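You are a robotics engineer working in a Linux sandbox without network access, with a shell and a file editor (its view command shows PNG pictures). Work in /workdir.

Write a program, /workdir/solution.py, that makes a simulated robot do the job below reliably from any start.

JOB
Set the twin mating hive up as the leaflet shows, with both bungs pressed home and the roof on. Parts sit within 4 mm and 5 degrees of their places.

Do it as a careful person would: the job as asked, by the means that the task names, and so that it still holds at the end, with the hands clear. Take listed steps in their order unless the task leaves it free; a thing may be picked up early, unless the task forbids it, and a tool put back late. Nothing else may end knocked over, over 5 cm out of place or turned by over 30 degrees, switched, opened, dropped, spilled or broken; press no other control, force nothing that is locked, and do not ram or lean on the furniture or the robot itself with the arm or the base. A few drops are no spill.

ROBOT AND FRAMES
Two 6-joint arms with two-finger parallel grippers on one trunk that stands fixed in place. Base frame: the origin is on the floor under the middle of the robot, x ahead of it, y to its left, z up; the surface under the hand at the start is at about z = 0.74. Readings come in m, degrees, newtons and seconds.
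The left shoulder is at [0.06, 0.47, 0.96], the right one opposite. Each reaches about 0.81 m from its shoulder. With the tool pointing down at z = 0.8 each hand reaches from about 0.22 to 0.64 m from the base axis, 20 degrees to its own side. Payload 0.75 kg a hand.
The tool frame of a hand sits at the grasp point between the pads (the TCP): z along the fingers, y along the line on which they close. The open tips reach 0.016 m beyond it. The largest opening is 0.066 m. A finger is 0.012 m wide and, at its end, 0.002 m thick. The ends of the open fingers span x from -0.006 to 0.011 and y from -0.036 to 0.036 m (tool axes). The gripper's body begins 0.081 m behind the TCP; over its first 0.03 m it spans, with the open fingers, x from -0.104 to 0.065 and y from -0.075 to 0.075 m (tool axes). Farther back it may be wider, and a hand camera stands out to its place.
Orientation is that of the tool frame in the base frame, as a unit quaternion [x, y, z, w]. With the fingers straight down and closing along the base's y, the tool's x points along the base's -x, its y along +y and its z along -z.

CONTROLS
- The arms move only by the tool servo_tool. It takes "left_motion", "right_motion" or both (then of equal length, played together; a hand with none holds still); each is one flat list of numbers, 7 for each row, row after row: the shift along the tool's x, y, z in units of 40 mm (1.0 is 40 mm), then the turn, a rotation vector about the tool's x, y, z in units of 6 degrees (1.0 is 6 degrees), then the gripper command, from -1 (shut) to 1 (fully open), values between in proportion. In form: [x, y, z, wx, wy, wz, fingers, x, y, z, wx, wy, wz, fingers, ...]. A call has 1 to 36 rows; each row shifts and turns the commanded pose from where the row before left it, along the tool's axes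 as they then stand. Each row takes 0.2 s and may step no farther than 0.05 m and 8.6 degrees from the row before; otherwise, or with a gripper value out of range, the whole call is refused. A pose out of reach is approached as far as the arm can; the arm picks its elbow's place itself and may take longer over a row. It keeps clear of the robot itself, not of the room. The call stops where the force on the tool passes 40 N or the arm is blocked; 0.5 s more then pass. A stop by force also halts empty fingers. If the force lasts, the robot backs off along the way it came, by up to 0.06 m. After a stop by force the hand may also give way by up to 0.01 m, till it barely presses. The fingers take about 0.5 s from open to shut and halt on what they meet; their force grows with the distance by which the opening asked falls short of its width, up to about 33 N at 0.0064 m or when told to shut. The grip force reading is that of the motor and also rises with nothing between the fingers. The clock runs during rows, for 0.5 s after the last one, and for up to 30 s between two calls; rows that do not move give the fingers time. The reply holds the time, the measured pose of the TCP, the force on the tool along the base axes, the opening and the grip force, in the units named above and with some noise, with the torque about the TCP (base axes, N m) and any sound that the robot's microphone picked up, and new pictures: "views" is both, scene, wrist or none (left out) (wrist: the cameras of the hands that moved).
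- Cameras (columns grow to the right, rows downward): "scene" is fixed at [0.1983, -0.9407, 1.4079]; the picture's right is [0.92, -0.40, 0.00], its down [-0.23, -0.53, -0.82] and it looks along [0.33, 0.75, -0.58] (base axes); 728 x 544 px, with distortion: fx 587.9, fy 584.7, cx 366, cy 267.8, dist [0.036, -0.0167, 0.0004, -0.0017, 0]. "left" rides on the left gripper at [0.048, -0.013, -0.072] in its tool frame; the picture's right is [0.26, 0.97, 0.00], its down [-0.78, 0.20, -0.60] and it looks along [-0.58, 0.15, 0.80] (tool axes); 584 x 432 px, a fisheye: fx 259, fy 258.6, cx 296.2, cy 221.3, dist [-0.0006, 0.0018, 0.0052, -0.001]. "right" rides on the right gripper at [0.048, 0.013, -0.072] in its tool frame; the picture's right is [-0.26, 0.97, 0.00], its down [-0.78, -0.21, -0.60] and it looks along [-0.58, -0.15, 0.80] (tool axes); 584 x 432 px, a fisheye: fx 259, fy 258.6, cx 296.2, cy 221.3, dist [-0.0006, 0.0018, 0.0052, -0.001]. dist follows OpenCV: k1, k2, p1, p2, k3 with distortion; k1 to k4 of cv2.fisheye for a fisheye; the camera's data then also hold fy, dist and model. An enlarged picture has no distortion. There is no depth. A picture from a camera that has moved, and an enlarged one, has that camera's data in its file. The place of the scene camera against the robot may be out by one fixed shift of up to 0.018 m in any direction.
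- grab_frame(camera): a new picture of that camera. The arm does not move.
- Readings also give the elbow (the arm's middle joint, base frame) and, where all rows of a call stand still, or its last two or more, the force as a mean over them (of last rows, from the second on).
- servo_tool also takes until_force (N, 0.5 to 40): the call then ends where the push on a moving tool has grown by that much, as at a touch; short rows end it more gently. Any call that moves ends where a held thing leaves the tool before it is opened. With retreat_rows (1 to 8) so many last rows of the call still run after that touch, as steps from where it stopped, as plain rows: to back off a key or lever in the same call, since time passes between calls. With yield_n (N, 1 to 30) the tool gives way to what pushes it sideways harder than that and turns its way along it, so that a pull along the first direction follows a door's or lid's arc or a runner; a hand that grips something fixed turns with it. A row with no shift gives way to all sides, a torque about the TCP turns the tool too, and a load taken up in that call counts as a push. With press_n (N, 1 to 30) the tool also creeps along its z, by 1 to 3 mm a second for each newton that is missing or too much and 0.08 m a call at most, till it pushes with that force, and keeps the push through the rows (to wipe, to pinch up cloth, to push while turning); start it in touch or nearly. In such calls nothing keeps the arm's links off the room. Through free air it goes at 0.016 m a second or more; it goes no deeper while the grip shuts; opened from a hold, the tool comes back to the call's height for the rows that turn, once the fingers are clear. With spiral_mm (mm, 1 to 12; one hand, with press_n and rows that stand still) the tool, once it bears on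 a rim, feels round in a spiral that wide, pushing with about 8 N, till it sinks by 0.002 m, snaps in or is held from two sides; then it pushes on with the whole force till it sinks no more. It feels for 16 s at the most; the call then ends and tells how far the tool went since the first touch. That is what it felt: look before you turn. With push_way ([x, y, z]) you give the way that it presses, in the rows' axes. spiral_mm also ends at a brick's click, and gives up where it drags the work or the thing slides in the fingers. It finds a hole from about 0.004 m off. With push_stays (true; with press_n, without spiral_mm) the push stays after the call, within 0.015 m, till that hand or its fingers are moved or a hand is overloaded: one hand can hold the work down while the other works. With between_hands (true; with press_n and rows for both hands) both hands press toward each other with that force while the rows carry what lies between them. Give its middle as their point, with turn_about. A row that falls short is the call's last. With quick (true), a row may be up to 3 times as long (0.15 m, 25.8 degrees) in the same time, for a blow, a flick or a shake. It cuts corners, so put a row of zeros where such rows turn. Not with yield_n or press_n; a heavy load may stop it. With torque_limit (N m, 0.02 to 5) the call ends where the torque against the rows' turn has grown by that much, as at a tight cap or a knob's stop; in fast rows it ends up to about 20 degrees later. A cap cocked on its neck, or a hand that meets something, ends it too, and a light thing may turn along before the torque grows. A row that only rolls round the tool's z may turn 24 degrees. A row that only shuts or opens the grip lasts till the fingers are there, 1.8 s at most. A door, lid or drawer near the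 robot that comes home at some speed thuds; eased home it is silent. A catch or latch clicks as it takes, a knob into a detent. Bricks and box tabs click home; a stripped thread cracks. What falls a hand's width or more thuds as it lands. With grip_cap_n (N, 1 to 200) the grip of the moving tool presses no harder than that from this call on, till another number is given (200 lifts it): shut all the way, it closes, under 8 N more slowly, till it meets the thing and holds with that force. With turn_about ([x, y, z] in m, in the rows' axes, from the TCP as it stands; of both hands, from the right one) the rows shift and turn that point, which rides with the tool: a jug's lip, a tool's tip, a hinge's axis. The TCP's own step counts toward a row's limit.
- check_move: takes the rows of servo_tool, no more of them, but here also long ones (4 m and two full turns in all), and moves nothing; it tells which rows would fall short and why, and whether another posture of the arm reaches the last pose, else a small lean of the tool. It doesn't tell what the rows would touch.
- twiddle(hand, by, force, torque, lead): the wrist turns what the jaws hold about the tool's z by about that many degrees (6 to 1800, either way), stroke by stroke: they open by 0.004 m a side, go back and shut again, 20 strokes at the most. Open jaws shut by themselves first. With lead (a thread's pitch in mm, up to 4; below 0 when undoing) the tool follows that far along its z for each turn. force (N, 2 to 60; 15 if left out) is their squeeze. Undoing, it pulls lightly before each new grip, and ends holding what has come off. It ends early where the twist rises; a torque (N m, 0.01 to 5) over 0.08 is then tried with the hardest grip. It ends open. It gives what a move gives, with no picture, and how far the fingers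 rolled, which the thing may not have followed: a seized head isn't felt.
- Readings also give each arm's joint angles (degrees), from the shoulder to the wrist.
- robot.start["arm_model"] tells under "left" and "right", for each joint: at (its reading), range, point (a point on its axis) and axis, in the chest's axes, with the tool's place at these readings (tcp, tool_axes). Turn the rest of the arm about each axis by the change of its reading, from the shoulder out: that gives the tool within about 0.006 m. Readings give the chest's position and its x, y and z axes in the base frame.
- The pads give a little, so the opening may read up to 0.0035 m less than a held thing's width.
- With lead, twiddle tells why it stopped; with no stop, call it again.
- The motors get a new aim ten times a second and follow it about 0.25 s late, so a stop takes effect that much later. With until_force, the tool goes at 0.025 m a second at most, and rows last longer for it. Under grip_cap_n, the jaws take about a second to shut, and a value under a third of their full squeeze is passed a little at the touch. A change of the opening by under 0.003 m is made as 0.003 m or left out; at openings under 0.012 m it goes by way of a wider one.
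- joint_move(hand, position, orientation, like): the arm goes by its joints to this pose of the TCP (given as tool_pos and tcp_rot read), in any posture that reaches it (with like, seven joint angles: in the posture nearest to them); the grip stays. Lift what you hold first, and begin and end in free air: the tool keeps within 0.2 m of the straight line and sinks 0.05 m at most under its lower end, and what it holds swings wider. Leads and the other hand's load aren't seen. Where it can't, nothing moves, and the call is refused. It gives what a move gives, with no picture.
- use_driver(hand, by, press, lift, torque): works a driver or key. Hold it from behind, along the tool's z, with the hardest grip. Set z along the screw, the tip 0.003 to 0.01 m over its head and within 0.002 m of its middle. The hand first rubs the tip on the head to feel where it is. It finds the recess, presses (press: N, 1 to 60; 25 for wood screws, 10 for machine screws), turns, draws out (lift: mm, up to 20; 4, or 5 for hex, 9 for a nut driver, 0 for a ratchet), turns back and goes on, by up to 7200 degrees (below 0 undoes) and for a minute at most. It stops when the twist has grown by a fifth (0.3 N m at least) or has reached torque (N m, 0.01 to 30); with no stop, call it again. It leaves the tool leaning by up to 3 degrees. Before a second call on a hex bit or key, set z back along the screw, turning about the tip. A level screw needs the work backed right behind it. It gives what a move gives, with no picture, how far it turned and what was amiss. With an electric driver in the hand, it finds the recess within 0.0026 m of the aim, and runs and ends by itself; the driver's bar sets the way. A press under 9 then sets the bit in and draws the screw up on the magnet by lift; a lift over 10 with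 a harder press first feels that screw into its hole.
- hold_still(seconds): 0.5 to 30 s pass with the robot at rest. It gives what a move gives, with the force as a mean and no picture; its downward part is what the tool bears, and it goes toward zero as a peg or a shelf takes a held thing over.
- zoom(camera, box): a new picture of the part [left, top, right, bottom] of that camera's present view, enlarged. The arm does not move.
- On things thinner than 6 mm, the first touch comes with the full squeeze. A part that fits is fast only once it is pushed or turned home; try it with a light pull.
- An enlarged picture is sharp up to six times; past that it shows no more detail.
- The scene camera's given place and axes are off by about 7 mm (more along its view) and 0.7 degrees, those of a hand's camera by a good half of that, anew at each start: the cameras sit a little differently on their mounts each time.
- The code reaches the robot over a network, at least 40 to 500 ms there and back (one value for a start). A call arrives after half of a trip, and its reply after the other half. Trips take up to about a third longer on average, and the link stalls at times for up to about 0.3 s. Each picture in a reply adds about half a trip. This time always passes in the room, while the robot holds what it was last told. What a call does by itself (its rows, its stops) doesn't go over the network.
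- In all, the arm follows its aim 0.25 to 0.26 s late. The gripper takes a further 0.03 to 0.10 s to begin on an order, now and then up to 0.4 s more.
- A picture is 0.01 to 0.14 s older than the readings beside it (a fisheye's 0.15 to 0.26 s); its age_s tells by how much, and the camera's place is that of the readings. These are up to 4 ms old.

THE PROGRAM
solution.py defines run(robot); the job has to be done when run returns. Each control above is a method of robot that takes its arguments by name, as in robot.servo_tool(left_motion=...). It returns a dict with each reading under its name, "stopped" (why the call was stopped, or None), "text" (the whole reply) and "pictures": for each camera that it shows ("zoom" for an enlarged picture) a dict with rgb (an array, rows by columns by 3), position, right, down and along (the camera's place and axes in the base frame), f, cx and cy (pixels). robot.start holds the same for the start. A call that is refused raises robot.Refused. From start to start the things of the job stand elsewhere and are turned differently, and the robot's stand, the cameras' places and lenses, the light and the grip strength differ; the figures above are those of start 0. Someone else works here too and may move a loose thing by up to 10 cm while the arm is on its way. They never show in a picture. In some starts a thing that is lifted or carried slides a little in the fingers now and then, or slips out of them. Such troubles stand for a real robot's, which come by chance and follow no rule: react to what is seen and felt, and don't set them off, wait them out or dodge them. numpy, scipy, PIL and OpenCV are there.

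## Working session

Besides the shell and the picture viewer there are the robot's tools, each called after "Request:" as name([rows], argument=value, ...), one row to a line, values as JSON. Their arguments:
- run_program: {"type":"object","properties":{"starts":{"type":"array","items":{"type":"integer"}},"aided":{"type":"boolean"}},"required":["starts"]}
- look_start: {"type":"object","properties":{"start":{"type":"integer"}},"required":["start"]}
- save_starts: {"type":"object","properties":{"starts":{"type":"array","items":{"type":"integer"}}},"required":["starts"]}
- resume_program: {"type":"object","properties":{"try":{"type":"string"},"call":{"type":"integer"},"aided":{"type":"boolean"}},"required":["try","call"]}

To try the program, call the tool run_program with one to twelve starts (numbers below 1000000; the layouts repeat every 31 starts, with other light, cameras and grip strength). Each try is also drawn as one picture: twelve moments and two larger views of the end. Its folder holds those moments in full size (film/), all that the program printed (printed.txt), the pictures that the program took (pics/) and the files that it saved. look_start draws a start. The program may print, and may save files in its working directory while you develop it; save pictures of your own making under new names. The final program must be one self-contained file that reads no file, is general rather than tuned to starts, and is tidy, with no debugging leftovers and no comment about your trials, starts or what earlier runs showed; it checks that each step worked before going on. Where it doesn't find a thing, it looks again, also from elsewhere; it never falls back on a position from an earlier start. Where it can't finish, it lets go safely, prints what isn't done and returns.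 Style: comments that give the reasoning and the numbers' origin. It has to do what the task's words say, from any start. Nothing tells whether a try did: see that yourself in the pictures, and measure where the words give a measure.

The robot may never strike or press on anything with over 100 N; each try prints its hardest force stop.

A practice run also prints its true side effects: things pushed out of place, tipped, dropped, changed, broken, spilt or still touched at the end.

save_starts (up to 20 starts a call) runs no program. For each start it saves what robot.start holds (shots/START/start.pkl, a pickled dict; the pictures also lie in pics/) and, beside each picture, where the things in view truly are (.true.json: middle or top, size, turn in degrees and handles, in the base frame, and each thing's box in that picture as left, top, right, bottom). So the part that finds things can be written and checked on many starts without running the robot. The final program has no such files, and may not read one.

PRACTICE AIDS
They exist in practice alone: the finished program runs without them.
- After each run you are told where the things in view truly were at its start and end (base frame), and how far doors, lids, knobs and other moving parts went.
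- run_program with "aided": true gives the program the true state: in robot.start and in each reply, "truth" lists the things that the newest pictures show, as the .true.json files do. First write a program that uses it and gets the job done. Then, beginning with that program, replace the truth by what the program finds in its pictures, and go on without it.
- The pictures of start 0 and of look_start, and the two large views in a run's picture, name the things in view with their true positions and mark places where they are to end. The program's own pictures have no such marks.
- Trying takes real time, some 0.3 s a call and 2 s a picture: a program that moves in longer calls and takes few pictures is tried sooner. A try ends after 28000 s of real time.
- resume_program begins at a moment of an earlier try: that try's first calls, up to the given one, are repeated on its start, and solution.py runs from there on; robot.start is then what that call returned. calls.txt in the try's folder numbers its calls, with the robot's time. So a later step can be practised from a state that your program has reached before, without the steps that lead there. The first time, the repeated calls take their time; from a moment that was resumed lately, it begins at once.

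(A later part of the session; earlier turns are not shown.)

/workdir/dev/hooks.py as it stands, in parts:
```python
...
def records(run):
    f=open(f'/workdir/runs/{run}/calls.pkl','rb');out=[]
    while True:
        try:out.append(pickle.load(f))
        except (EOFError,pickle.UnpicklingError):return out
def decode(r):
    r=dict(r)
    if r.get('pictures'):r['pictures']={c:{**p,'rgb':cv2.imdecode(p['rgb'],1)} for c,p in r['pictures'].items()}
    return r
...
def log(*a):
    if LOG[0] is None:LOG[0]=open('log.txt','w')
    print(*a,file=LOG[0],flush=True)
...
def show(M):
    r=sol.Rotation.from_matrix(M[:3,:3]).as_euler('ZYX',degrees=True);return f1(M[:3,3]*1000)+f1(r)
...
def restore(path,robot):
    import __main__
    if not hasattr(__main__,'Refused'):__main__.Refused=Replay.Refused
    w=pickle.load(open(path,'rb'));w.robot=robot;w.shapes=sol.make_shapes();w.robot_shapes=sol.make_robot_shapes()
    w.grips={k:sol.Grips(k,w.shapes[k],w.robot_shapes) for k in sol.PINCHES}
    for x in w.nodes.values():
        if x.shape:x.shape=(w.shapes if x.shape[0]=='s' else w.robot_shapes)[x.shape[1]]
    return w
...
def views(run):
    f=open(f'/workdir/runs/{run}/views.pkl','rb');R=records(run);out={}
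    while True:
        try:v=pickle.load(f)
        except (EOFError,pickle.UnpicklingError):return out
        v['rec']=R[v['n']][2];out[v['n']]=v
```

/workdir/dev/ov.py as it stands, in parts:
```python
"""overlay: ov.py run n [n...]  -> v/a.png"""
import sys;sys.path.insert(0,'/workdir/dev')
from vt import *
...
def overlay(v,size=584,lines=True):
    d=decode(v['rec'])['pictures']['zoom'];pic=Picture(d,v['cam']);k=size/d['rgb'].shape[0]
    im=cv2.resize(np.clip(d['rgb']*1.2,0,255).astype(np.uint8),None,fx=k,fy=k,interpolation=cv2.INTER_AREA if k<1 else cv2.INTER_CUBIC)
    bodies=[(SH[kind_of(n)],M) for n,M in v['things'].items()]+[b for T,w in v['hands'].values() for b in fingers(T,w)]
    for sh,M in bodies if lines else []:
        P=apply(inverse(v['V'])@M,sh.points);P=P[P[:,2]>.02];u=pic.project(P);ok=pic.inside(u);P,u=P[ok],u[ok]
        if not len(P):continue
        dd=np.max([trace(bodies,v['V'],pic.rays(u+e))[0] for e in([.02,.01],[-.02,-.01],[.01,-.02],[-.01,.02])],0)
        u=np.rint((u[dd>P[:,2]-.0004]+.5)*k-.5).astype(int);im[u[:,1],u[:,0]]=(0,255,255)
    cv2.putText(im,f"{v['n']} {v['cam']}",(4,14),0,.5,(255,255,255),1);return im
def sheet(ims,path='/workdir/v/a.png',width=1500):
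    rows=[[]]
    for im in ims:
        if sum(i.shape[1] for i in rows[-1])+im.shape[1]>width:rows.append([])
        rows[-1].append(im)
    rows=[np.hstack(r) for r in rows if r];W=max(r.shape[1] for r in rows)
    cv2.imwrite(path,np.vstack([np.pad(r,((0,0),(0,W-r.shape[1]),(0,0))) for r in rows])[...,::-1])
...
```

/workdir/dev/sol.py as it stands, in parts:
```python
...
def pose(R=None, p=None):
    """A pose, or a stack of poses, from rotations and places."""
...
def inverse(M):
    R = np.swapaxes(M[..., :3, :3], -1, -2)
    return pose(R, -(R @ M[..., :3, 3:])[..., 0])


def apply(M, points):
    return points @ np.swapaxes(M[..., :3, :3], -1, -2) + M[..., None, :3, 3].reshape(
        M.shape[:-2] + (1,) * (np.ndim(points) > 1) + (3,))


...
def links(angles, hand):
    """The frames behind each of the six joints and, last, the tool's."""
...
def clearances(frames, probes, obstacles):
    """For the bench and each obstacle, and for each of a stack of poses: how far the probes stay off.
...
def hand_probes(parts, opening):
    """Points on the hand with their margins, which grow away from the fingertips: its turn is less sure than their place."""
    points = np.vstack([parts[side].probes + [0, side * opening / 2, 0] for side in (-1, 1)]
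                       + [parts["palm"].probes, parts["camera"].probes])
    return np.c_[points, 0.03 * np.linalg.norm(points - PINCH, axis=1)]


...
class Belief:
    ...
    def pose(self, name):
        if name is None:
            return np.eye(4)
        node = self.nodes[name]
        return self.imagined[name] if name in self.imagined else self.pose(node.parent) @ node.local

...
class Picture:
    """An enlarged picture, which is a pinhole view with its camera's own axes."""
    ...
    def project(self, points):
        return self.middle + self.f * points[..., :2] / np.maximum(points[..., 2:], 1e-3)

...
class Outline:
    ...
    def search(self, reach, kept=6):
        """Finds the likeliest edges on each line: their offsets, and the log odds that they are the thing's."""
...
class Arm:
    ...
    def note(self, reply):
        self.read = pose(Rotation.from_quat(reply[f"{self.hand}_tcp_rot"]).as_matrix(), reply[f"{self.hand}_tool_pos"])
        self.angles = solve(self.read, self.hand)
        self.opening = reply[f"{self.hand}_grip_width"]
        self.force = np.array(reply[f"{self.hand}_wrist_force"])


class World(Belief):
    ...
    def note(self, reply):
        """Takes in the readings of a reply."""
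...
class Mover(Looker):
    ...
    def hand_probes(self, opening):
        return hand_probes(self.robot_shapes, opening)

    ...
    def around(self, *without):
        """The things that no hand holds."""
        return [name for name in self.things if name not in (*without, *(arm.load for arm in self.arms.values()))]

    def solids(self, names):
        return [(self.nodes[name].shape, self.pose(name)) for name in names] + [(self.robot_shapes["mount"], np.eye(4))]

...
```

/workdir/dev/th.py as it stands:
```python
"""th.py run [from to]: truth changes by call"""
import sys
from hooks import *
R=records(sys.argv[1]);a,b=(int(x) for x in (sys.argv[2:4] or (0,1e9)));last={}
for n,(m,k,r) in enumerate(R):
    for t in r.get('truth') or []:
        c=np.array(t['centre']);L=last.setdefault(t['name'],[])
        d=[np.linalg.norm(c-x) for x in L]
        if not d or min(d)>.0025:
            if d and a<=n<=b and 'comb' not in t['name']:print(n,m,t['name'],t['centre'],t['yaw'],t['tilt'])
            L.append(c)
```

```bash
cd /workdir; for s in 39 31 35 37 42 45; do dev/hl 031_start$s; echo; cat runs/031_start$s/printed.txt | tail -3; done
```

```text
031_start39 ?slide1 ?slide2 ?bung1 ?bung2 ?feeder2 #36R:cover2 [#44 R hand does not get round cover 2] #49R:cover2 putdown #71L:cover1 putdown #91L:hive haul #117L:divider set ~ OK. #151L:feeder2 set OK. #181L:feeder1 set OK. #206L:frame4 set OK. #233L:frame3 set OK. #259L:frame2 set OK. #284L:frame1 set OK. #316R:slide1 pass #330L:slide1 set ~ ~ OK. drawout touch ~ ?slide2 drawout touch ~ ?slide2 #396R:slide2 pass #411L:slide2 set OK. #450L:cover1 set OK. #478R:cover2 pass #489L:cover2 set OK. #523R:bung1 set ~ OK. touch <snap> OK. #578R:bung2 set OK. touch <snap> OK. #633R:roof set OK. END real 1975 cpu 199 MEM 358.416

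031_start31 ?slide1 ?slide2 ?bung1 ?bung2 #29L:feeder1 putdown #52R:cover1 putdown #73R:hive haul #117L:divider set ~ OK. #159L:feeder2 set OK. #190L:feeder1 set OK. #219L:frame4 set OK. #248L:frame3 set OK. #278L:frame2 set OK. #306L:frame1 set OK. #336R:slide2 pass #349L:slide2 set OK. #383R:slide1 pass #394L:slide1 set ~ OK. #439R:cover2 set OK. #465R:cover1 set OK. #493R:bung1 set ~ OK. touch <snap> OK. #545R:bung2 set OK. touch <snap> OK. #595R:roof set ~ OK. END real 2047 cpu 163 MEM 359.548

031_start35 ?slide1 ?slide2 ?bung1 ?bung2 #34L:cover2 putdown #55L:cover1 putdown [#65 L arm row 6 (L): held thing L tool; commanded ] seek ?cover1 #79L:cover1 putdown #100L:hive haul #134L:divider set OK. #170L:feeder2 set ~ OK. #198L:feeder1 set ~ OK. #224L:frame4 set OK. #250L:frame1 set OK. #276L:frame3 set OK. #301L:frame2 set ~ OK. #336R:slide1 pass #348L:slide1 set OK. #383R:slide2 pass #394L:slide2 set OK. #431L:cover2 set OK. #457L:cover1 set ~ OK. #487R:bung1 set OK. touch <snap> OK. #538R:bung2 set ~ OK. touch <snap> OK. #597R:roof set OK. END real 2123 cpu 187 MEM 363.672

031_start37 ?slide1 ?slide2 ?bung1 ?bung2 #35L:divider set ~ OK. #69L:feeder1 set OK. #98L:feeder2 putdown #118L:feeder2 pass #131R:feeder2 set OK. #172L:frame1 set ~ OK. #201L:frame2 set OK. #230L:frame3 set ~ OK. #261L:frame4 set OK. #295R:slide2 pass [#305 R arm finds no free way] pass #311L:slide2 set OK. #352R:slide1 pass #365L:slide1 set OK. #401R:cover1 set OK. #428L:cover2 set OK. #458R:bung2 [#461 bung 2 is not where it was] seek ?bung2 #470R:bung1 set OK. touch <snap> OK. #514R:bung2 putdown #539L:bung2 set OK. touch <snap> OK. #588R:roof set OK. END real 1894 cpu 149 MEM 615.976

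031_start42 ?slide1 ?slide2 ?bung2 #31R:cover1 putdown #57L:cover2 putdown #78L:hive haul #113L:divider set ~ OK. #153L:feeder2 set OK. #184R:feeder1 set ~ ~ OK. #219L:frame1 set OK. #247L:frame2 set OK. #275L:frame3 set OK. #304L:frame4 set ~ OK. #337R:slide1 pass #350L:slide1 set OK. #391R:slide2 [#397 slide 2 is not where it was] seek ?slide2 #407R:slide2 [#413 slide 2 is not where it was] seek ?slide2 #423R:slide2 pass #435L:slide2 set ~ ~ OK. #471L:cover2 set ~ OK. #497R:cover1 set OK. #534R:bung1 set OK. touch <snap> OK. #583R:bung2 set [#593 R arm finds no free way] set OK. touch <snap> OK. #637R:roof set ~ OK. END real 2105 cpu 189 MEM 358.908

031_start45 ?slide1 ?slide2 ?bung1 ?bung2 ?slide2 #37L:cover1 putdown #59L:cover2 putdown #84L:hive haul #124L:divider set ~ OK. #158L:feeder1 set OK. #184L:feeder2 set OK. #212L:frame4 set ~ OK. #244L:frame1 set OK. #271L:frame3 set OK. #297L:frame2 set OK. #325L:slide2 [#333 L hand does not get round slide 2] #341R:slide1 [#345 slide 2 is not where it was] seek ?slide2 ?slide2 ?slide2 #369R:slide1 pass #382L:slide1 set OK. #415L:slide2 set ~ ~ OK. #452L:cover2 set [#462 L arm row 5 (L): held thing L tool; commanded] seek ?cover2 #474L:cover2 set OK. #500L:cover1 set OK. #526R:bung1 set ~ ~ OK. touch <snap> OK. #583R:bung2 set OK. touch <snap> OK. #632R:roof set ~ OK. END real 2192 cpu 213 MEM 357.704
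```

View /workdir/runs/031_start31/film.png

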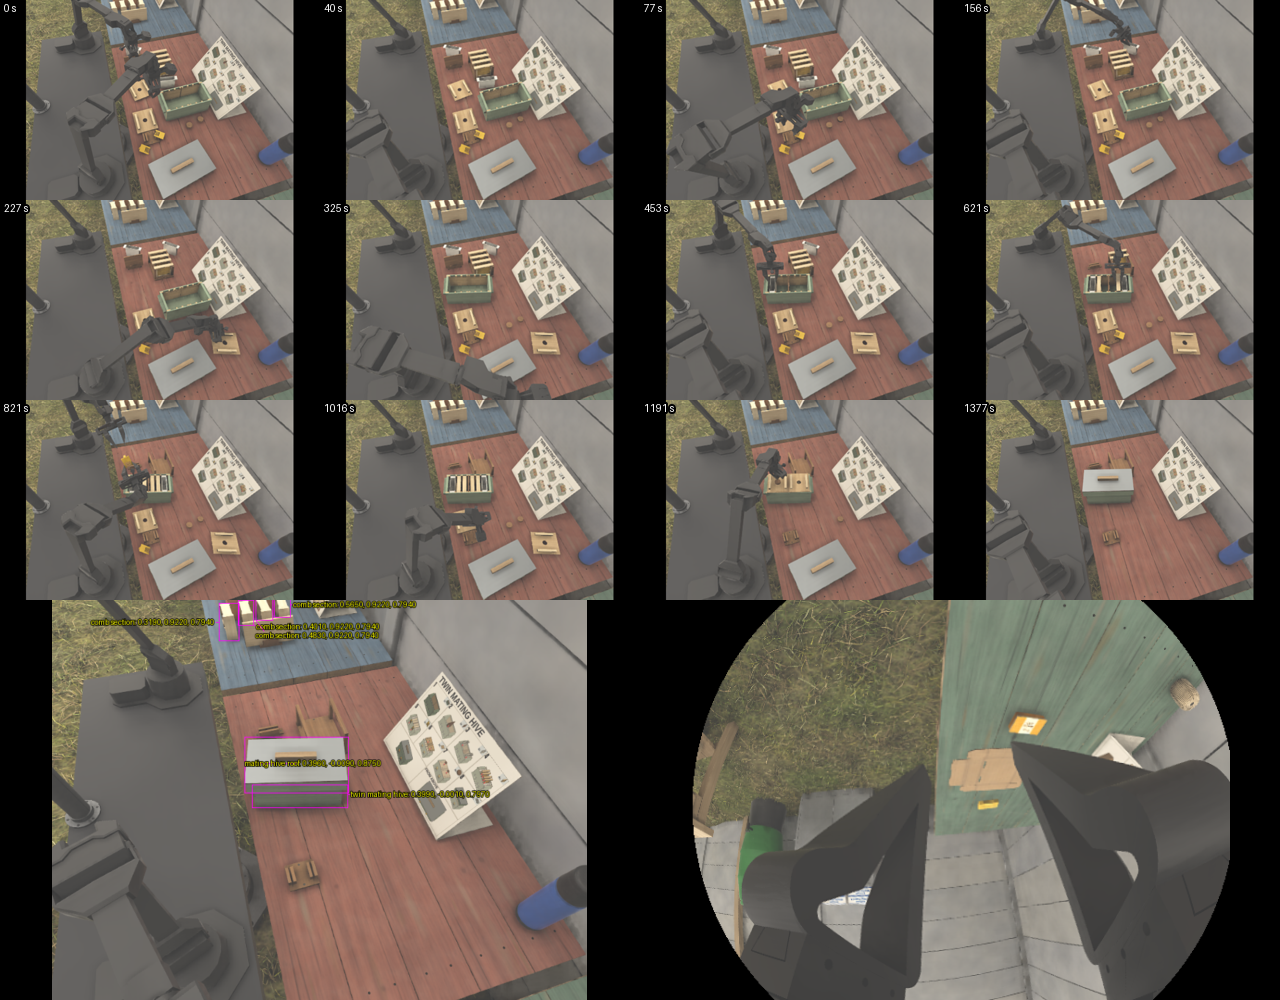

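```bash
cd /workdir && cat > dev/seg <<'E'
#!/usr/bin/env python
"""seg RUN a b [regex]: log lines between calls"""
import sys,re
a,b=int(sys.argv[2]),int(sys.argv[3]);n=0
for l in open(f'/workdir/runs/{sys.argv[1]}/log.txt'):
    m=re.search(r'#(\d+)',l)
    if m:n=int(m[1])
    if a<=n<=b and (len(sys.argv)<5 or re.search(sys.argv[4],l)):print(l.rstrip().replace(' d (0.0 0.0 0.0) (0.0 0.0 0.0)','')[:170])
E
chmod +x dev/seg; dev/seg 031_start39 36 52 'cover 2|glide|travel|TROU'; echo; dev/seg 031_start42 391 425 'slide 2|glide|travel|TROU|find'; python dev/th.py 031_start42 391 425; echo; dev/seg 031_start45 325 346 'slide 2|glide|travel|TROU'; python dev/th.py 031_start45 325 346
```

```text
  travel #36 left miss(-0.1 -2.7 9.5) 0.6 q(45 -20 108 -1 62 -1) F(3 2 2) w66.0
REACH #36 right cover 2 pinch(-46 0 18) w12 tilt30 err(-3 2 -0) yaw-0 tilt0/0
  travel #38 right miss(1.1 -1.5 10.1) 0.6 q(40 26 110 44 35 89) F(-3 -3 2) w38.0
   track #39 right cover 2 True s0.93/1.24 n450 d (-0.0 0.0 0.1) (-0.0 -0.0 0.0)
    glide #40 miss(3.8 0.5 3.0) 1.0 F(-3 -4 6)
   track #41 right cover 2 True s0.92/1.19 n450 d (0.1 -0.1 0.4) (0.1 0.0 0.0)
    glide #42 miss(2.6 -0.2 0.1) 0.6 F(2 2 -2)
    glide #43 miss(-0.4 0.0 0.9) 0.3 F(3 2 0)
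    glide #44 miss(11.9 0.4 18.2) 3.0 F(-9 -14 25)
TROUBLE #44 the right hand does not get round the cover 2
    glide #47 miss(-12.6 2.0 -15.8) 2.3 F(3 3 1)
    glide #48 miss(1.8 0.5 0.1) 0.5 F(4 3 -3)
   track #49 scene cover 2 True s0.78/0.74 n178 s0.77/0.75 n178 d (-0.0 0.0 0.0) (-0.0 0.0 0.0)
SITE 11 from (497.3 3.3 740.0)(-88.6 0.0 0.0) to (347.3 33.3 740.0)(-88.6 0.0 0.0) {'cover 1': np.int64(1), 'cover 2': np.int64(2)}
REACH #49 right cover 2 pinch(46 20 18) w12 tilt38 err(-3 2 -0) yaw-0 tilt0/0
  travel #51 right miss(1.6 -1.5 9.4) 0.2 q(42 16 134 79 29 55) F(2 2 -2) w38.0
   track #52 right cover 2 True s0.90/0.70 n450 d (0.1 0.7 0.5) (-0.1 -0.2 0.1)

  travel #391 left miss(-0.6 -4.6 6.3) 1.0 q(43 -21 109 4 65 -0) F(0 1 -2) w27.8
REACH #391 right slide 2 pinch(0 -1 14) w40 tilt46 err(15 24 -2) yaw-161 tilt134/3
  travel #394 right miss(-4.1 -3.9 -1.0) 0.8 q(12 33 102 31 85 -25) F(1 0 2) w49.7
   track #395 right slide 2 None s0.12/-1.80 n249 s0.21/-1.43 n295 s0.35/-0.94 n204
    glide #396 miss(0.0 0.2 1.9) 0.3 F(2 1 2)
   track #397 right slide 2 False s0.12/-1.77 n298 s0.18/-1.55 n387 s0.11/-1.89 n202
 LOSE #397 slide 2 err(15 24 -2) yaw-161 tilt134/3
TROUBLE #397 the slide 2 is not where it was
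    glide #400 miss(-0.5 0.2 -0.6) 0.2 F(-1 -1 -3)
    glide #401 miss(-1.6 0.7 0.3) 0.6 F(-1 -0 -2)
SEEK ['slide 2']
  travel #403 right miss(3.3 -2.0 -0.6) 0.9 q(-126 17 88 4 62 4) F(-0 -0 -2) w59.7
   find #405 scene f574 slide: [s0.79 f0.95 m6.75 n76 (311 -297)] [s0.79 f0.93 m6.61 n71 (323 -262)] [s0.75 f0.94 m6.61 n80 (306 -299)]
   find #406 scene f3415 slide: [s0.73 f0.88 m7.06 n379 (297 -317)] [s0.75 f0.91 m7.05 n284 (306 -298)] [s0.78 f0.92 m6.92 n323 (306 -308)]
 enter slide 2 (306.1 -297.4 796.4)(108.6 -36.6 150.6) err(15 25 -2) yaw-161 tilt134/3
CONFIRM #406 slide 2 err(15 25 -2) yaw-161 tilt134/3
CLOSEUP #406 slide 2 None
   track #407 scene slide 2 None s0.39/-0.43 n72 s0.35/-0.76 n66 s0.36/-0.69 n72
REACH #407 right slide 2 pinch(0 -2 14) w40 tilt37 err(15 25 -2) yaw-161 tilt134/3
  travel #410 right miss(-0.3 -1.6 9.3) 0.8 q(7 15 124 41 64 145) F(2 0 2) w49.7
   track #411 right slide 2 None s0.06/-2.03 n302 s0.14/-1.70 n309 s0.30/-1.07 n241
    glide #412 miss(-2.4 -1.3 -5.0) 1.4 F(1 -0 1)
   track #413 right slide 2 False s0.09/-1.92 n425 s0.10/-1.90 n423 s0.07/-2.05 n214
 LOSE #413 slide 2 err(14 25 -2) yaw-161 tilt134/3
TROUBLE #413 the slide 2 is not where it was
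    glide #416 miss(-1.3 -0.6 -0.6) 0.3 F(-2 -0 -4)
    glide #417 miss(-4.3 -0.7 -6.5) 1.5 F(-1 -1 -3)
SEEK ['slide 2']
  travel #419 right miss(3.2 1.8 5.1) 0.6 q(-126 15 88 3 62 4) F(-2 -3 -1) w59.7
   find #421 scene f574 slide: [s0.80 f0.95 m6.73 n74 (318 -272)] [s0.76 f0.89 m6.16 n74 (323 -292)] [s0.80 f0.96 m6.08 n69 (301 -312)]
   find #422 scene f3438 slide: [s0.76 f0.91 m6.88 n324 (305 -308)] [s0.66 f0.89 m6.15 n223 (317 -278)] [s0.61 f0.96 m6.11 n349 (311 -318)]
 enter slide 2 (305.1 -308.1 748.0)(-90.4 0.1 3.0) err(3 -3 -0) yaw-0 tilt3/3
CONFIRM #422 slide 2 err(3 -3 -0) yaw-0 tilt3/3
CLOSEUP #422 slide 2 None
   track #423 scene slide 2 True s0.64/0.78 n58 s0.66/0.77 n58 d (0.1 -0.0 -0.0) (-0.0 -0.0 0.0)
REACH #423 right slide 2 pinch(0 -1 30) w40 tilt50 err(3 -3 -0) yaw-0 tilt3/3

   track #325 scene slide 2 True s0.69/0.67 n58 s0.75/0.87 n57 d (-0.1 0.1 -0.0) (0.1 0.0 0.1)
REACH #325 left slide 2 pinch(0 -14 47) w12 tilt44 err(5 -4 -1) yaw0 tilt10/3
  travel #327 left miss(1.8 -2.2 9.5) 0.3 q(-80 58 45 49 69 -95) F(-1 10 2) w37.8
   track #328 left slide 2 True s0.41/-0.39 n189 s0.49/-0.08 n249 s0.55/0.10 n232 d (0.2 -0.8 0.9) (-0.1 0.1 -7.8)
    glide #329 miss(-2.0 -1.7 -0.3) 0.3 F(1 -9 -3)
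   track #330 left slide 2 True s0.44/-0.11 n255 s0.57/0.21 n240 d (-1.4 4.1 1.5) (0.2 0.6 -2.0)
    glide #331 miss(1.5 1.7 -0.2) 0.3 F(2 -8 -4)
    glide #332 miss(1.7 -0.0 0.6) 0.3 F(1 1 1)
    glide #333 miss(-9.1 -6.2 13.7) 2.6 F(-5 12 15)
TROUBLE #333 the left hand does not get round the slide 2
    glide #336 miss(8.0 5.4 -13.9) 2.8 F(2 -9 -2)
    glide #337 miss(0.9 0.1 -0.6) 0.2 F(2 -8 -2)
   track #338 scene slide 2 True s0.50/-0.13 n50 s0.58/0.14 n55 d (3.0 -2.7 -0.0) (0.0 -0.0 1.6)
    glide #339 miss(-1.7 2.3 0.8) 0.4 F(-1 8 1)
  travel #341 left miss(-2.9 -3.5 4.1) 0.5 q(44 -22 110 4 61 1) F(2 1 -2) w47.8
  travel #344 right miss(2.7 -3.3 4.7) 0.4 q(48 20 114 -5 45 -105) F(2 0 2) w50.0
   track #345 right slide 2 False s0.20/-1.35 n165 s0.27/-1.09 n115 s0.31/-0.85 n102
 LOSE #345 slide 2 err(3 -5 -1) yaw-8 tilt9/3
TROUBLE #345 the slide 2 is not where it was
```

```bash
cd /workdir && dev/seg 031_start37 298 311 'PASS|glide|travel|TROU|nudge|GRIP'; echo;  dev/seg 031_start37 458 462 'bung 2|TROU'; echo; dev/seg 031_start42 586 598 'glide|travel|TROU|nudge|GRIP|SET'; echo; grep -h CHECK runs/031_*/log.txt | grep -v POINT | awk '{print $3, $(NF-2), $(NF-1), $NF}' | sort | uniq -c | sort -k2 | awk '{printf "%s; ", $0}' | tr -s ' '
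```

```text
    glide #299 miss(1.6 1.1 2.2) 0.7 F(-3 -3 1)
    glide #301 miss(0.9 1.6 0.8) 0.5 F(-3 -2 1)
    glide #302 miss(0.8 0.5 0.0) 0.7 F(2 2 -3)
 GRIP #303 slide 2 q(34 33 106 17 25 -32) F(4 2 0) w39.1
   nudge right (0 0 25)
    glide #304 miss(2.3 1.4 0.3) 0.3 F(0 -0 -2)
PASS from right
TROUBLE #305 the right arm finds no free way
   nudge right (0 0 25)
    glide #308 miss(-0.4 -0.0 0.3) 0.3 F(1 1 -4)
PASS from right
  travel #310 right miss(-1.7 -1.6 8.5) 0.7 q(51 -10 114 11 31 133) F(0 0 1) w39.1

REACH #458 right bung 2 pinch(-0 0 14) w35 tilt15 err(8 -3 0) tilt0/0
   track #461 right bung 2 False s0.15/-1.81 n75 s0.17/-1.78 n75 s0.16/-1.79 n75
 LOSE #461 bung 2 err(-51 10 0) tilt0/0
TROUBLE #461 the bung 2 is not where it was

  travel #586 right miss(-0.5 2.3 8.5) 0.6 q(22 42 79 39 58 86) F(1 1 2) w50.0
    glide #588 miss(-0.8 -1.1 -0.8) 0.7 F(-4 -2 3)
    glide #590 miss(-0.3 -0.7 -0.5) 0.5 F(-5 -3 2)
 GRIP #591 bung 2 q(24 49 77 42 53 84) F(-0 -1 1) w32.9
   nudge right (0 0 25)
    glide #592 miss(-1.0 -0.6 -3.6) 0.6 F(3 2 -4)
SET right bung 2 (0 0 4) t=0
TROUBLE #593 the right arm finds no free way
   nudge right (0 0 100)
    glide #596 miss(0.8 -1.0 0.3) 0.4 F(2 2 -3)
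SET right bung 2 (0 0 4) t=1259
  travel #597 right miss(-0.3 2.0 10.0) 0.5 q(46 21 94 35 55 108) F(4 5 -0) w32.9

 2 bung (-0 1 1)t0; 1 bung (-1 -0 1)t0; 3 bung (-1 -1 1)t0; 2 bung (-1 -1 2)t0; 1 bung (-2 -1 1)t0; 1 bung (0 -1 1)t0; 2 bung (0 -2 1)t0; 1 bung (0 -2 2)t0; 3 bung (0 0 1)t0; 1 bung (0 0 2)t0; 1 bung (1 0 1)t0; 2 bung (1 1 1)t0; 1 bung (1 1 2)t0; 2 bung (1 2 1)t0; 1 bung (1 2 2)t0; 3 cover (-0 -0 -0)t0; 1 cover (-0 -1 -0)t0; 1 cover (-2 -0 -0)t0; 1 cover (-2 -1 -0)t0; 1 cover (-2 1 -0)t0; 2 cover (0 -1 -0)t0; 2 cover (0 0 -0)t0; 1 cover (1 -1 -0)t0; 1 divider (-0 0 0)t0; 1 divider (0 -1 0)t0; 2 divider (0 0 0)t0; 1 divider (1 0 0)t0; 1 divider (1 1 0)t0; 1 feeder (-0 -0 0)t0; 1 feeder (-0 0 0)t0; 1 feeder (0 -0 0)t0; 2 feeder (0 -1 0)t0; 2 feeder (0 1 0)t0; 2 feeder (1 0 0)t0; 1 feeder (1 1 0)t0; 2 feeder (1 2 0)t0; 4 frame (-0 -0 0)t0; 1 frame (-0 -2 0)t0; 4 frame (-0 0 0)t0; 2 frame (-0 1 0)t0; 1 frame (-1 -1 0)t0; 3 frame (-1 0 0)t0; 2 frame (0 -0 0)t0; 1 frame (0 -1 0)t0; 5 frame (0 0 0)t0; 1 frame (1 -1 0)t0; 1 roof (-0 -1 1)t0; 1 roof (-0 1 1)t0; 1 roof (-1 -1 1)t0; 1 roof (0 -0 1)t0; 1 roof (0 0 1)t0; 1 roof (1 -2 1)t0; 2 slide (-0 -1 -0)t2; 2 slide (-0 0 -0)t1; 1 slide (-1 -0 -0)t2; 1 slide (-1 -1 -0)t1; 1 slide (-1 -1 -0)t2; 1 slide (0 -0 -0)t2; 1 slide (0 0 -0)t1; 2 slide (0 0 -0)t2; 1 slide (2 -1 -0)t2; 
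```

```bash
cd /workdir && dev/seg 031_start45 0 37 'slide|CLOSE' | cut -c1-150; cd dev; S=400 python ov.py 031_start45 328 330 345 328r 330r 345r
```

```text
   find #14 scene f730 slide stand: [s0.64 f0.90 m5.84 n176 (327 -103)] [s0.62 f0.90 m5.84 n176 (327 -103)] [s0.52 f0.92 m5.39 n180 (327 -106)]
   find #15 scene f4357 slide stand: [s0.61 f0.88 m6.22 n450 (328 -103)] [s0.59 f0.89 m6.20 n450 (328 -103)] [s0.61 f0.88 m6.19 n450 (328 -103)]
 enter slide stand (327.8 -103.2 740.0)(-179.9 0.0 -0.0)
   find #15 scene f730 slide: [s0.77 f0.99 m6.39 n82 (341 -198)] [s0.76 f1.00 m6.35 n82 (342 -198)] [s0.85 f0.97 m6.27 n54 (357 -100)]
   find #16 scene f4365 slide: [s0.86 f0.98 m7.61 n450 (342 -197)] [s0.85 f0.98 m7.55 n450 (341 -198)] [s0.83 f0.98 m7.44 n450 (340 -200)]
 enter slide 1 (342.7 -196.3 739.2)(-109.5 -0.0 64.3) err(-0 4 -3) yaw-1 tilt64/64
   find #16 scene f730 slide: [s0.78 f0.93 m6.55 n73 (380 -73)] [s0.85 f0.97 m6.27 n54 (357 -100)] [s0.68 f0.93 m6.00 n74 (390 -72)]
   find #17 scene f4353 slide: [s0.73 f0.94 m7.36 n369 (379 -74)] [s0.76 f0.95 m6.89 n313 (360 -103)] [s0.78 f0.93 m6.75 n219 (371 -91)]
 enter slide 2 (376.3 -76.9 771.1)(-73.1 25.6 34.8) err(5 14 10) yaw17 tilt42/3
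   track #29 right slide stand True s0.52/-0.18 n207 s0.55/0.16 n242 s0.54/0.15 n242 d (-0.4 2.6 0.0) (-0.0 0.0 -0.5)
   track #29 right slide 1 True s0.83/1.33 n207 s0.84/1.35 n208 d (2.6 2.8 2.5) (-0.0 0.1 0.1)
   track #29 right slide 2 True s0.30/-1.02 n116 s0.41/-0.70 n133 s0.65/0.38 n110 d (19.4 -7.8 5.7) (-11.4 -20.0 -9.1)
CONFIRM #29 slide 1 err(0 -5 0) yaw-1 tilt64/64
CLOSEUP #29 slide 1 None
CONFIRM #29 slide 2 err(7 -2 10) yaw-1 tilt21/3
CLOSEUP #33 slide 2 left
   track #34 left slide stand True s0.37/-0.80 n246 s0.48/-0.37 n257 s0.50/-0.39 n260 d (-0.3 -5.4 0.2) (0.1 -0.0 0.2)
   track #34 left slide 1 True s0.57/0.44 n178 s0.60/0.58 n174 d (-0.0 -0.1 -0.0) (0.1 0.1 -0.2)
   track #34 left slide 2 True s0.29/-1.10 n177 s0.56/0.09 n142 d (-2.3 -5.9 -4.4) (-7.8 -2.6 0.3)
 LOSE #34 slide 2 err(5 2 7) yaw-2 tilt13/3
   find #35 left f257 slide: [s0.96 f1.00 m6.91 n78 (348 -116)] [s0.79 f0.91 m6.56 n123 (353 -118)] [s0.87 f1.00 m6.38 n149 (360 -106)]
   find #36 left f1368 slide: [s0.92 f0.99 m7.39 n191 (347 -116)] [s0.78 f1.00 m7.25 n371 (358 -110)] [s0.76 f0.98 m6.90 n264 (359 -113)]
 enter slide 2 (355.8 -110.5 745.6)(-89.7 -4.3 -9.4) err(-0 -3 -0) yaw0 tilt10/3
CLOSEUP #36 bung 1 None
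CLOSEUP #36 bung 2 None
CONFIRM #36 slide 2 err(-0 -3 -0) yaw0 tilt10/3
CLOSEUP #36 slide 2 None
   track #37 scene slide 1 True s0.72/1.13 n80 s0.73/1.20 n78 d (-0.0 -0.0 -0.0) (0.0 0.0 0.0)
   track #37 scene slide 2 True s0.34/-1.10 n79 s0.69/0.68 n58 d (-1.4 5.9 0.0) (0.0 0.0 -0.8)
```

View /workdir/v/a.png

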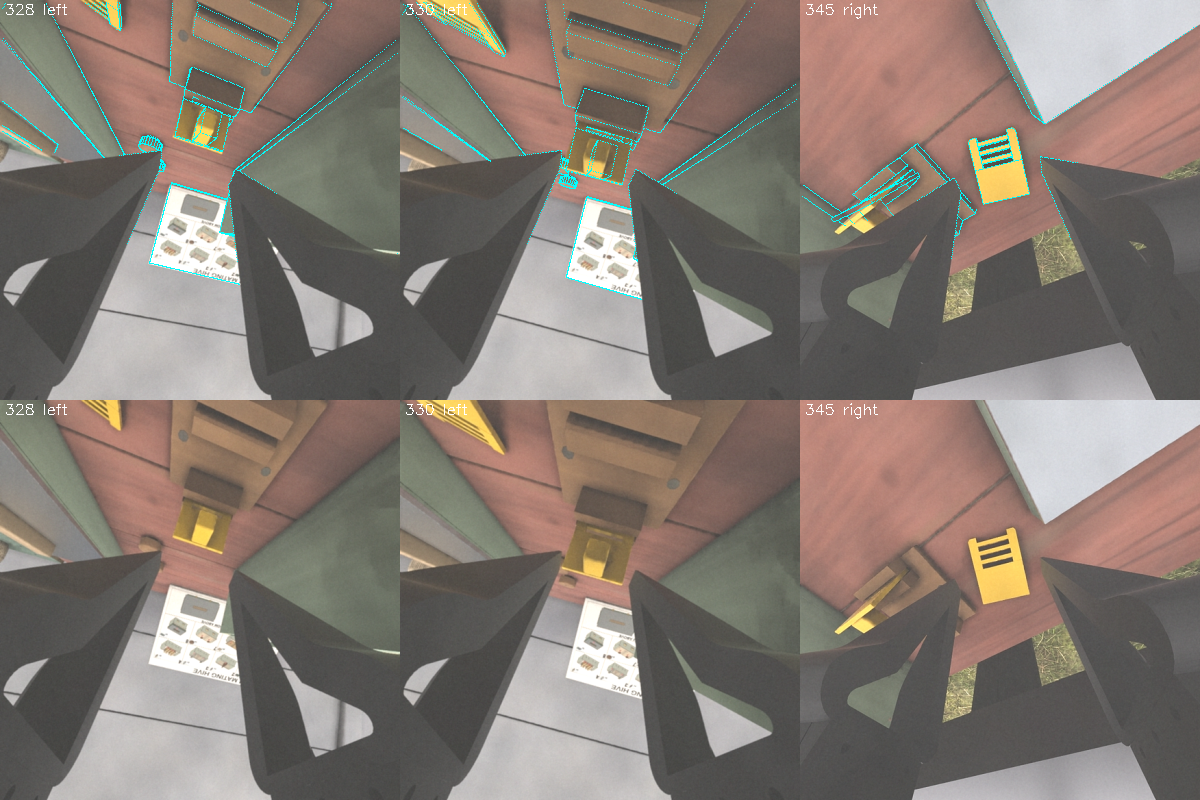

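```bash
cd /workdir/dev && ls; cat > d10.py <<'E'
import sys;sys.path.insert(0,'/workdir/dev')
from ov import *
ims=[]
for run in sys.argv[1:]:
    V=views(run);c=[]
    for n,v in V.items():
        if 'slide stand' in v['things'] and v['cam']!='scene':
            d=v['rec']['pictures']['zoom'];p=apply(inverse(v['V'])@v['things']['slide stand'],np.array([0,0,.015]))
            if p[2]>0 and np.hypot(*p[:2])/p[2]<.6:c.append((p[2],n,p))
    for _,n,p in sorted(c,key=lambda e:e[0])[:4]:
        v=V[n];d=decode(v['rec'])['pictures']['zoom'];k=2.2*p[2]/.15*257/d['f'];S=int(d['rgb'].shape[0]*k)
        u=Picture(d,'x').project(p)*S/d['rgb'].shape[0]
        im=overlay(v,S);im=np.pad(im,((200,200),(200,200),(0,0)));x,y=(u+200).astype(int);im=im[y-180:y+180,x-180:x+180].copy()
        cv2.putText(im,f"{run[-2:]} {n}",(4,14),0,.5,(255,255,255),1);ims.append(im)
sheet(ims)
E
python d10.py 031_start45 031_start42 031_start35
```

```text
__pycache__
b1.pkl
b1.py
b2.py
cpv.py
cz.py
d1.py
d2.py
d3.py
d4.py
d5.py
d6.py
d7.py
d8.py
d9.py
dims.py
dist.py
e1.py
e2.py
e3.py
e31.py
e4.py
ed.py
f1.py
f2.py
f3.py
fing.py
fo.py
fw.py
hl
hooks.py
j1.py
j2.py
j3.py
j4.py
j5.py
j6.py
j7.npy
j7.pkl
j7.py
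j8.py
j9.py
k1.pkl
k1.py
k2.py
k3.py
kin0.py
lg
m1.pkl
m1.py
m2.py
ov.py
planes.py
ps.py
rect.py
replay.py
resume.json
rp.py
run_full.py
run_parts.py
run_resume.py
run_short.py
seg
sol.py
src_ctx3_start
t1.pkl
t1.py
t10.py
t11.py
t12.py
t13.py
t14.py
t15.py
t16.py
t17.py
t18.py
t19.py
t2.py
t20.py
t21.py
t3.pkl
t3.py
t4.py
t5.py
t6.py
t7.py
t8.py
t8b.txt
t9.py
th.py
tr.py
util.py
views.pkl
vt.py
```

View /workdir/v/a.png

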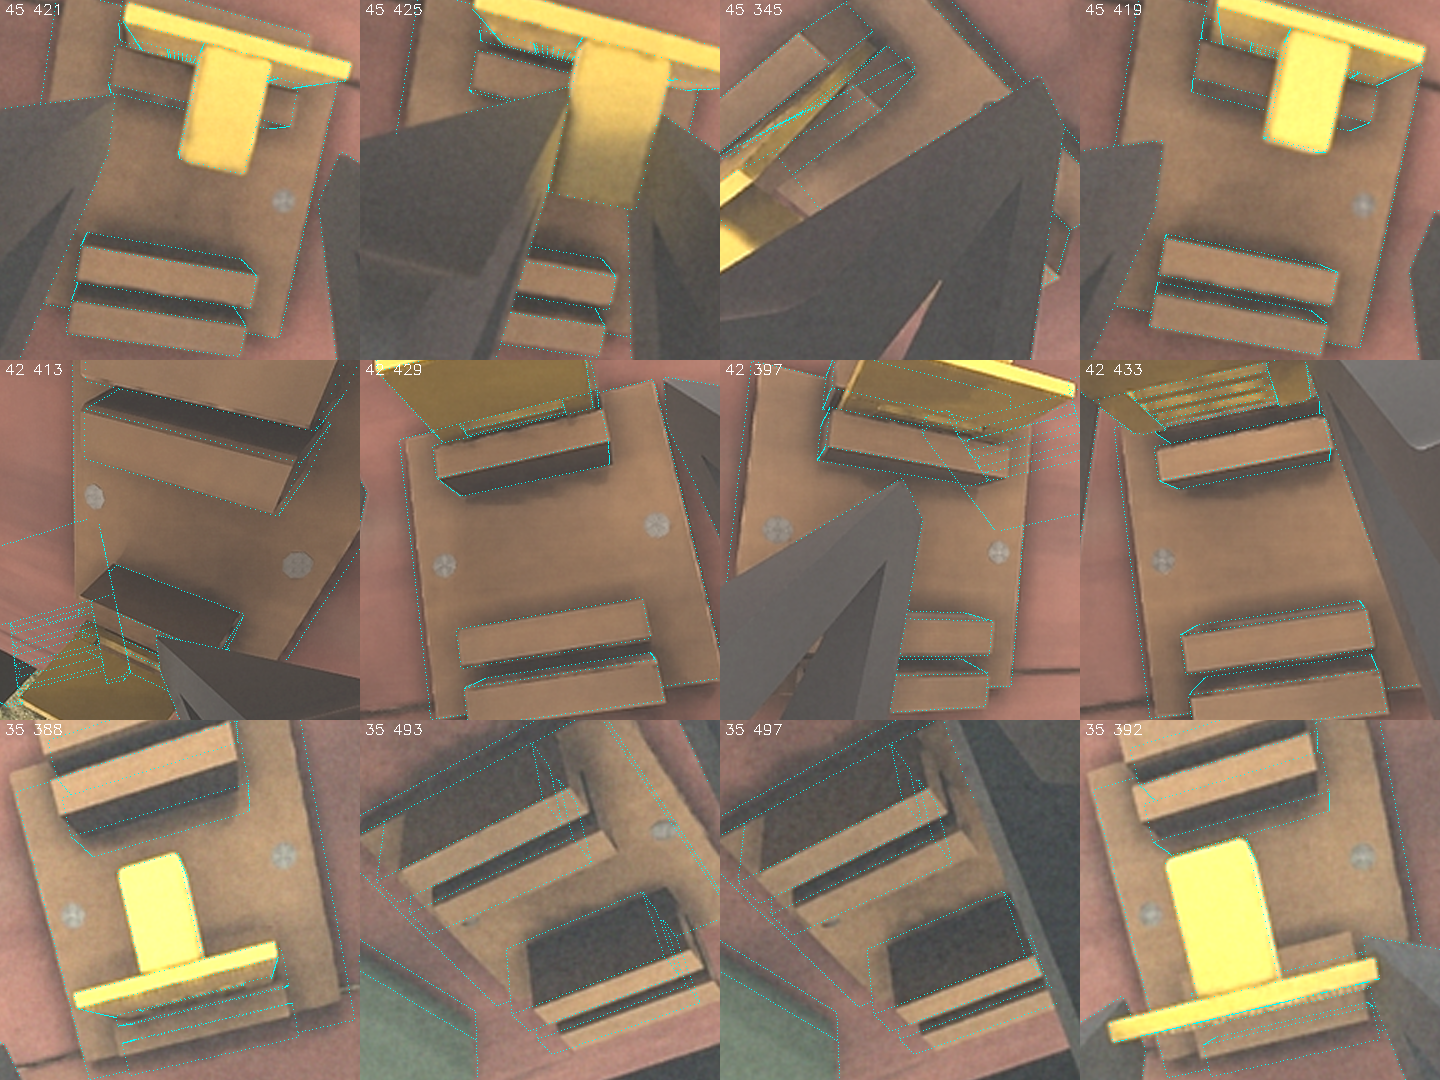

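```bash
cd /workdir/dev && S=480 python ov.py 031_start39 39 41 && cat > d11.py <<'E'
import sys;sys.path.insert(0,'/workdir/dev')
from ov import *
import sol
R=records('031_start39')
for n in range(40,48):
    r=R[n][2];print(n,R[n][0],r['right_tool_pos'],r['right_joint angles'],r['right_wrist_force'],r.get('right_wrist_torque'),r['right_elbow'])
w=restore('/workdir/runs/031_start39/cp/36.pkl',None)
V=views('031_start39')[41]
for n in(43,44):
    w.note(R[n][2]);T=w.pose('right');print(show(T))
    names=w.around();print({k:round(float(c)*1000) for k,c in zip(['bench']+names+['mount'],clearances(T,w.hand_probes(.038),w.solids(names))) if c<.03})
    print(np.round(links(w.arms['right'].angles,'right')[:,:3,3] if hasattr(links(w.arms['right'].angles,'right'),'shape') else [M[:3,3] for M in links(w.arms['right'].angles,'right')],3))
print({n:show(w.pose(n)) for n in('hive','cover 2','cover 1')})
E
python d11.py; python th.py 031_start39 36 50; sed -n '/def make_robot_shapes/,$p' ../src/30_arms.py; head -60 ../src/30_arms.py
```

```text
40 servo_tool [0.3559, -0.1036, 0.7847] [41.7, 31.3, 0.0, 108.0, 49.5, 30.4, 84.1] [-3.2, -3.7, 5.7] [0.02, -0.33, -0.06] [0.214, -0.333, 1.1848]
38 servo_tool twin mating hive [0.483, -0.008, 0.797] -89.0 0
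44 servo_tool twin mating hive [0.489, 0.001, 0.797] -88.0 0
def make_robot_shapes():
    """A finger has y = 0 at its pad and grows outwards.  Only its three measured outlines are matched."""
    a, b, c, e = np.array([(9.69, 0.25, 15.52), (-0.37, -0.11, 14.68), (-19.62, 5.12, -40), (15.5, 14.61, -15)])
    blade = [(np.array([a, b, c, e, (9, 2, 14), (-0.4, 2, 14), (-19.6, 25, -40), (17, 6, -40), (17, 25, -40)]), DARK)]
    knuckle = block(-20, 19, 6, 36, -75, -24, DARK)
    steps = block(-3, 11, 0, 5, 7, 15.5, DARK) + block(-7, 13, 0, 9, -3, 7, DARK) + block(-14, 17, 0, 18, -24, -3, DARK)
    shapes = {}
    for side in (-1, 1):
        flip = np.array([1, side, 1])
        outlines = [(p * flip, (p + (q - p) * share) * flip) for p, q, share in ((a, b, 1), (b, c, 0.7), (a, e, 0.8))]
        shapes[side] = Shape(*([(corners * flip, paint) for corners, paint in part + knuckle] for part in (blade, steps)),
                             edges=outlines)
        # The fingers go into narrow gaps, so their tapering ends get a probe every 5 mm of each edge.
        taper = Shape([(blade[0][0] * flip, DARK)])
        near_tip = taper.points[(taper.ranks < 0.2) & (taper.points[:, 2] > -22 * MM)]
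        shapes[side].probes = np.vstack([shapes[side].probes, near_tip])
    shapes["palm"] = Shape(block(-35, 35, -77, 77, -105, -75, DARK) + block(-106, -30, -25, 25, -140, -81, DARK)
                           + block(-38, 38, -38, 38, -235, -105, DARK), edges=[])
    shapes["camera"] = Shape(prism([(40, -70), (56, -66), (68, -82), (60, -100), (35, -100)], -28, 28, DARK), edges=[])
    shapes["forearm"] = Shape(block(-28, 28, -40, 40, -320, 10, DARK), edges=[])
    shapes["upper arm"] = Shape(block(-28, 28, -45, 45, 0, 325, DARK) + block(28, 80, -45, 45, 270, 325, DARK)
                                + block(-60, 60, -65, 65, -60, 50, DARK), edges=[])
    # The plate and the two pedestals, as large as check_move shows the robot to shun them.
    shapes["mount"] = Shape(block(-100, 178, -600, 600, 700, 850, DARK)
                            + mirrored(block(-52, 172, 358, 582, 850, 935, DARK), "y"), edges=[])
    return shapes


def wrist_reach(angles):
    """How far out the wrist is from the waist's axis."""
    return (UPPER_ARM[0] * np.cos(angles[..., 1]) + UPPER_ARM[2] * np.sin(angles[..., 1])
            + FOREARM * np.sin(angles[..., 1] + angles[..., 2]))


def strain(angles, leeway=0.0):
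    """How awkward postures are: 0 well inside the joints' ranges, some units near their ends, infinite beyond."""
    room = np.minimum(angles - LOWEST, HIGHEST - angles)
    cost = (np.maximum(1 - room / (18 * DEG), 0) ** 2).sum(-1) * 3
    # The wrist keeps off the arm's own pedestal.
    return np.where((room > -leeway).all(-1) & (wrist_reach(angles) > 0.17), cost, np.inf)


FAR = 0.03      # clearance beyond this is not told apart


def clearances(frames, probes, obstacles):
    """For the bench and each obstacle, and for each of a stack of poses: how far the probes stay off.

    Each probe has x, y, z and a margin of its own.
    """
    points = apply(frames, probes[:, :3]).astype(np.float32)
    rooms = [(np.minimum(points[..., 2] - TABLE_Z, FAR) - probes[:, 3]).min(-1)]
    for shape, M in obstacles:
        local = (points - M[:3, 3].astype(np.float32)) @ M[:3, :3].astype(np.float32)
        near = ((local > shape.low - FAR) & (local < shape.high + FAR)).all(-1)
        room = np.full(near.shape, FAR, np.float32)
        room[near] = np.minimum(shape.distance(local[near]), FAR)
        rooms.append((room - probes[:, 3]).min(-1))
    return np.array(rooms)


def clearance(frames, probes, obstacles):
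    return clearances(frames, probes, obstacles).min(0)


# Seen from above, a thing is told by how far it reaches in each of these directions.
COMPASS = turn(2, np.arange(144) * np.pi / 72)[:, :, 0].astype(np.float32)


def footprint(points):
    return (points.astype(np.float32) @ COMPASS.T).max(-2)


def ground_gap(a, b):
    """The gap between two footprints; negative where they overlap."""
    return -(a + np.roll(b, len(COMPASS) // 2, -1)).min(-1)


# ---------------------------------------------------------------------------------------------
# The arms.  Lengths and ranges are those of robot.start["arm_model"]; the six angles here are
# waist, shoulder, elbow, forearm roll, wrist bend and wrist roll, with the same signs on both
# sides.  The hand's sizes come from its description and from its outline in the pictures.
# ---------------------------------------------------------------------------------------------

HANDS = ("left", "right")
SIDE = {"left": -1, "right": 1}
OTHER_HAND = {"left": "right", "right": "left"}
UPPER_ARM, FOREARM, HAND_LENGTH = np.array([0.05955, 0, 0.3]), 0.3, 0.1997
JOINT_AXES = (2, 1, 1, 2, 1, 2)
# The elbow stays clear of the stretched arm and the wrist clear of the straight one: at both the
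# robot cannot follow small steps.
LOWEST, HIGHEST = np.radians([-150, -95, 28, -165, 10, -168]), np.radians([150, 68.5, 165, 165, 120, 168])
FULL_OPENING = 0.066
PINCH = np.array([4.6, 0, 12.0]) * MM       # the middle of the fingertips' pads, in the tool frame
FINGERTIP = np.array([4.6, 0, 15.5]) * MM


def shoulder(hand):
    return np.array([0.06, -0.47 * SIDE[hand], 0.96])


def links(angles, hand):
    """The frames behind each of the six joints and, last, the tool's."""
    angles = np.asarray(angles, float)
    steps = (shoulder(hand), np.zeros(3), UPPER_ARM, FOREARM * UP, np.zeros(3), np.zeros(3))
    frames, M = [], np.eye(4)
    for joint, step in enumerate(steps):
        M = M @ pose(turn(JOINT_AXES[joint], angles[..., joint]), step)
        frames.append(M)
    return frames + [M @ shift(z=HAND_LENGTH)]


def forward(angles, hand):
    return links(angles, hand)[-1]


def solve(tool, hand):
    """Joint angles for tool poses: elbow up, wrist bent downwards.  Too far a pose gives a straight arm."""
    wrist = tool[..., :3, 3] - tool[..., :3, 2] * HAND_LENGTH - shoulder(hand)
    upper, crook = np.linalg.norm(UPPER_ARM), np.arctan2(UPPER_ARM[0], UPPER_ARM[2])
    bend = np.arccos(np.clip(((wrist ** 2).sum(-1) - upper ** 2 - FOREARM ** 2) / (2 * upper * FOREARM), -1, 1))
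    waist = np.arctan2(wrist[..., 1], wrist[..., 0])
    lean = (np.arctan2(np.hypot(wrist[..., 0], wrist[..., 1]), wrist[..., 2])
            - np.arctan2(FOREARM * np.sin(bend), upper + FOREARM * np.cos(bend)) - crook)
    W = np.swapaxes(turn(2, waist) @ turn(1, lean + bend + crook), -1, -2) @ tool[..., :3, :3]
    return np.stack([waist, lean, bend + crook, np.arctan2(W[..., 1, 2], W[..., 0, 2]),
                     np.arccos(np.clip(W[..., 2, 2], -1, 1)), np.arctan2(W[..., 2, 1], -W[..., 2, 0])], -1)


def jacobian(angles, hand):
    """The tool's small motion, in its own axes, for a small turn of each joint."""
    frames = links(angles, hand)
    back = inverse(frames[-1])
    return np.stack([adjoint(back @ M)[:, 3 + axis] for M, axis in zip(frames, JOINT_AXES)], 1)

Traceback (most recent call last):
  File "/workdir/dev/d11.py", line 6, in <module>
    r=R[n][2];print(n,R[n][0],r['right_tool_pos'],r['right_joint angles'],r['right_wrist_force'],r.get('right_wrist_torque'),r['right_elbow'])
                              ~^^^^^^^^^^^^^^^^^^
KeyError: 'right_tool_pos'
```

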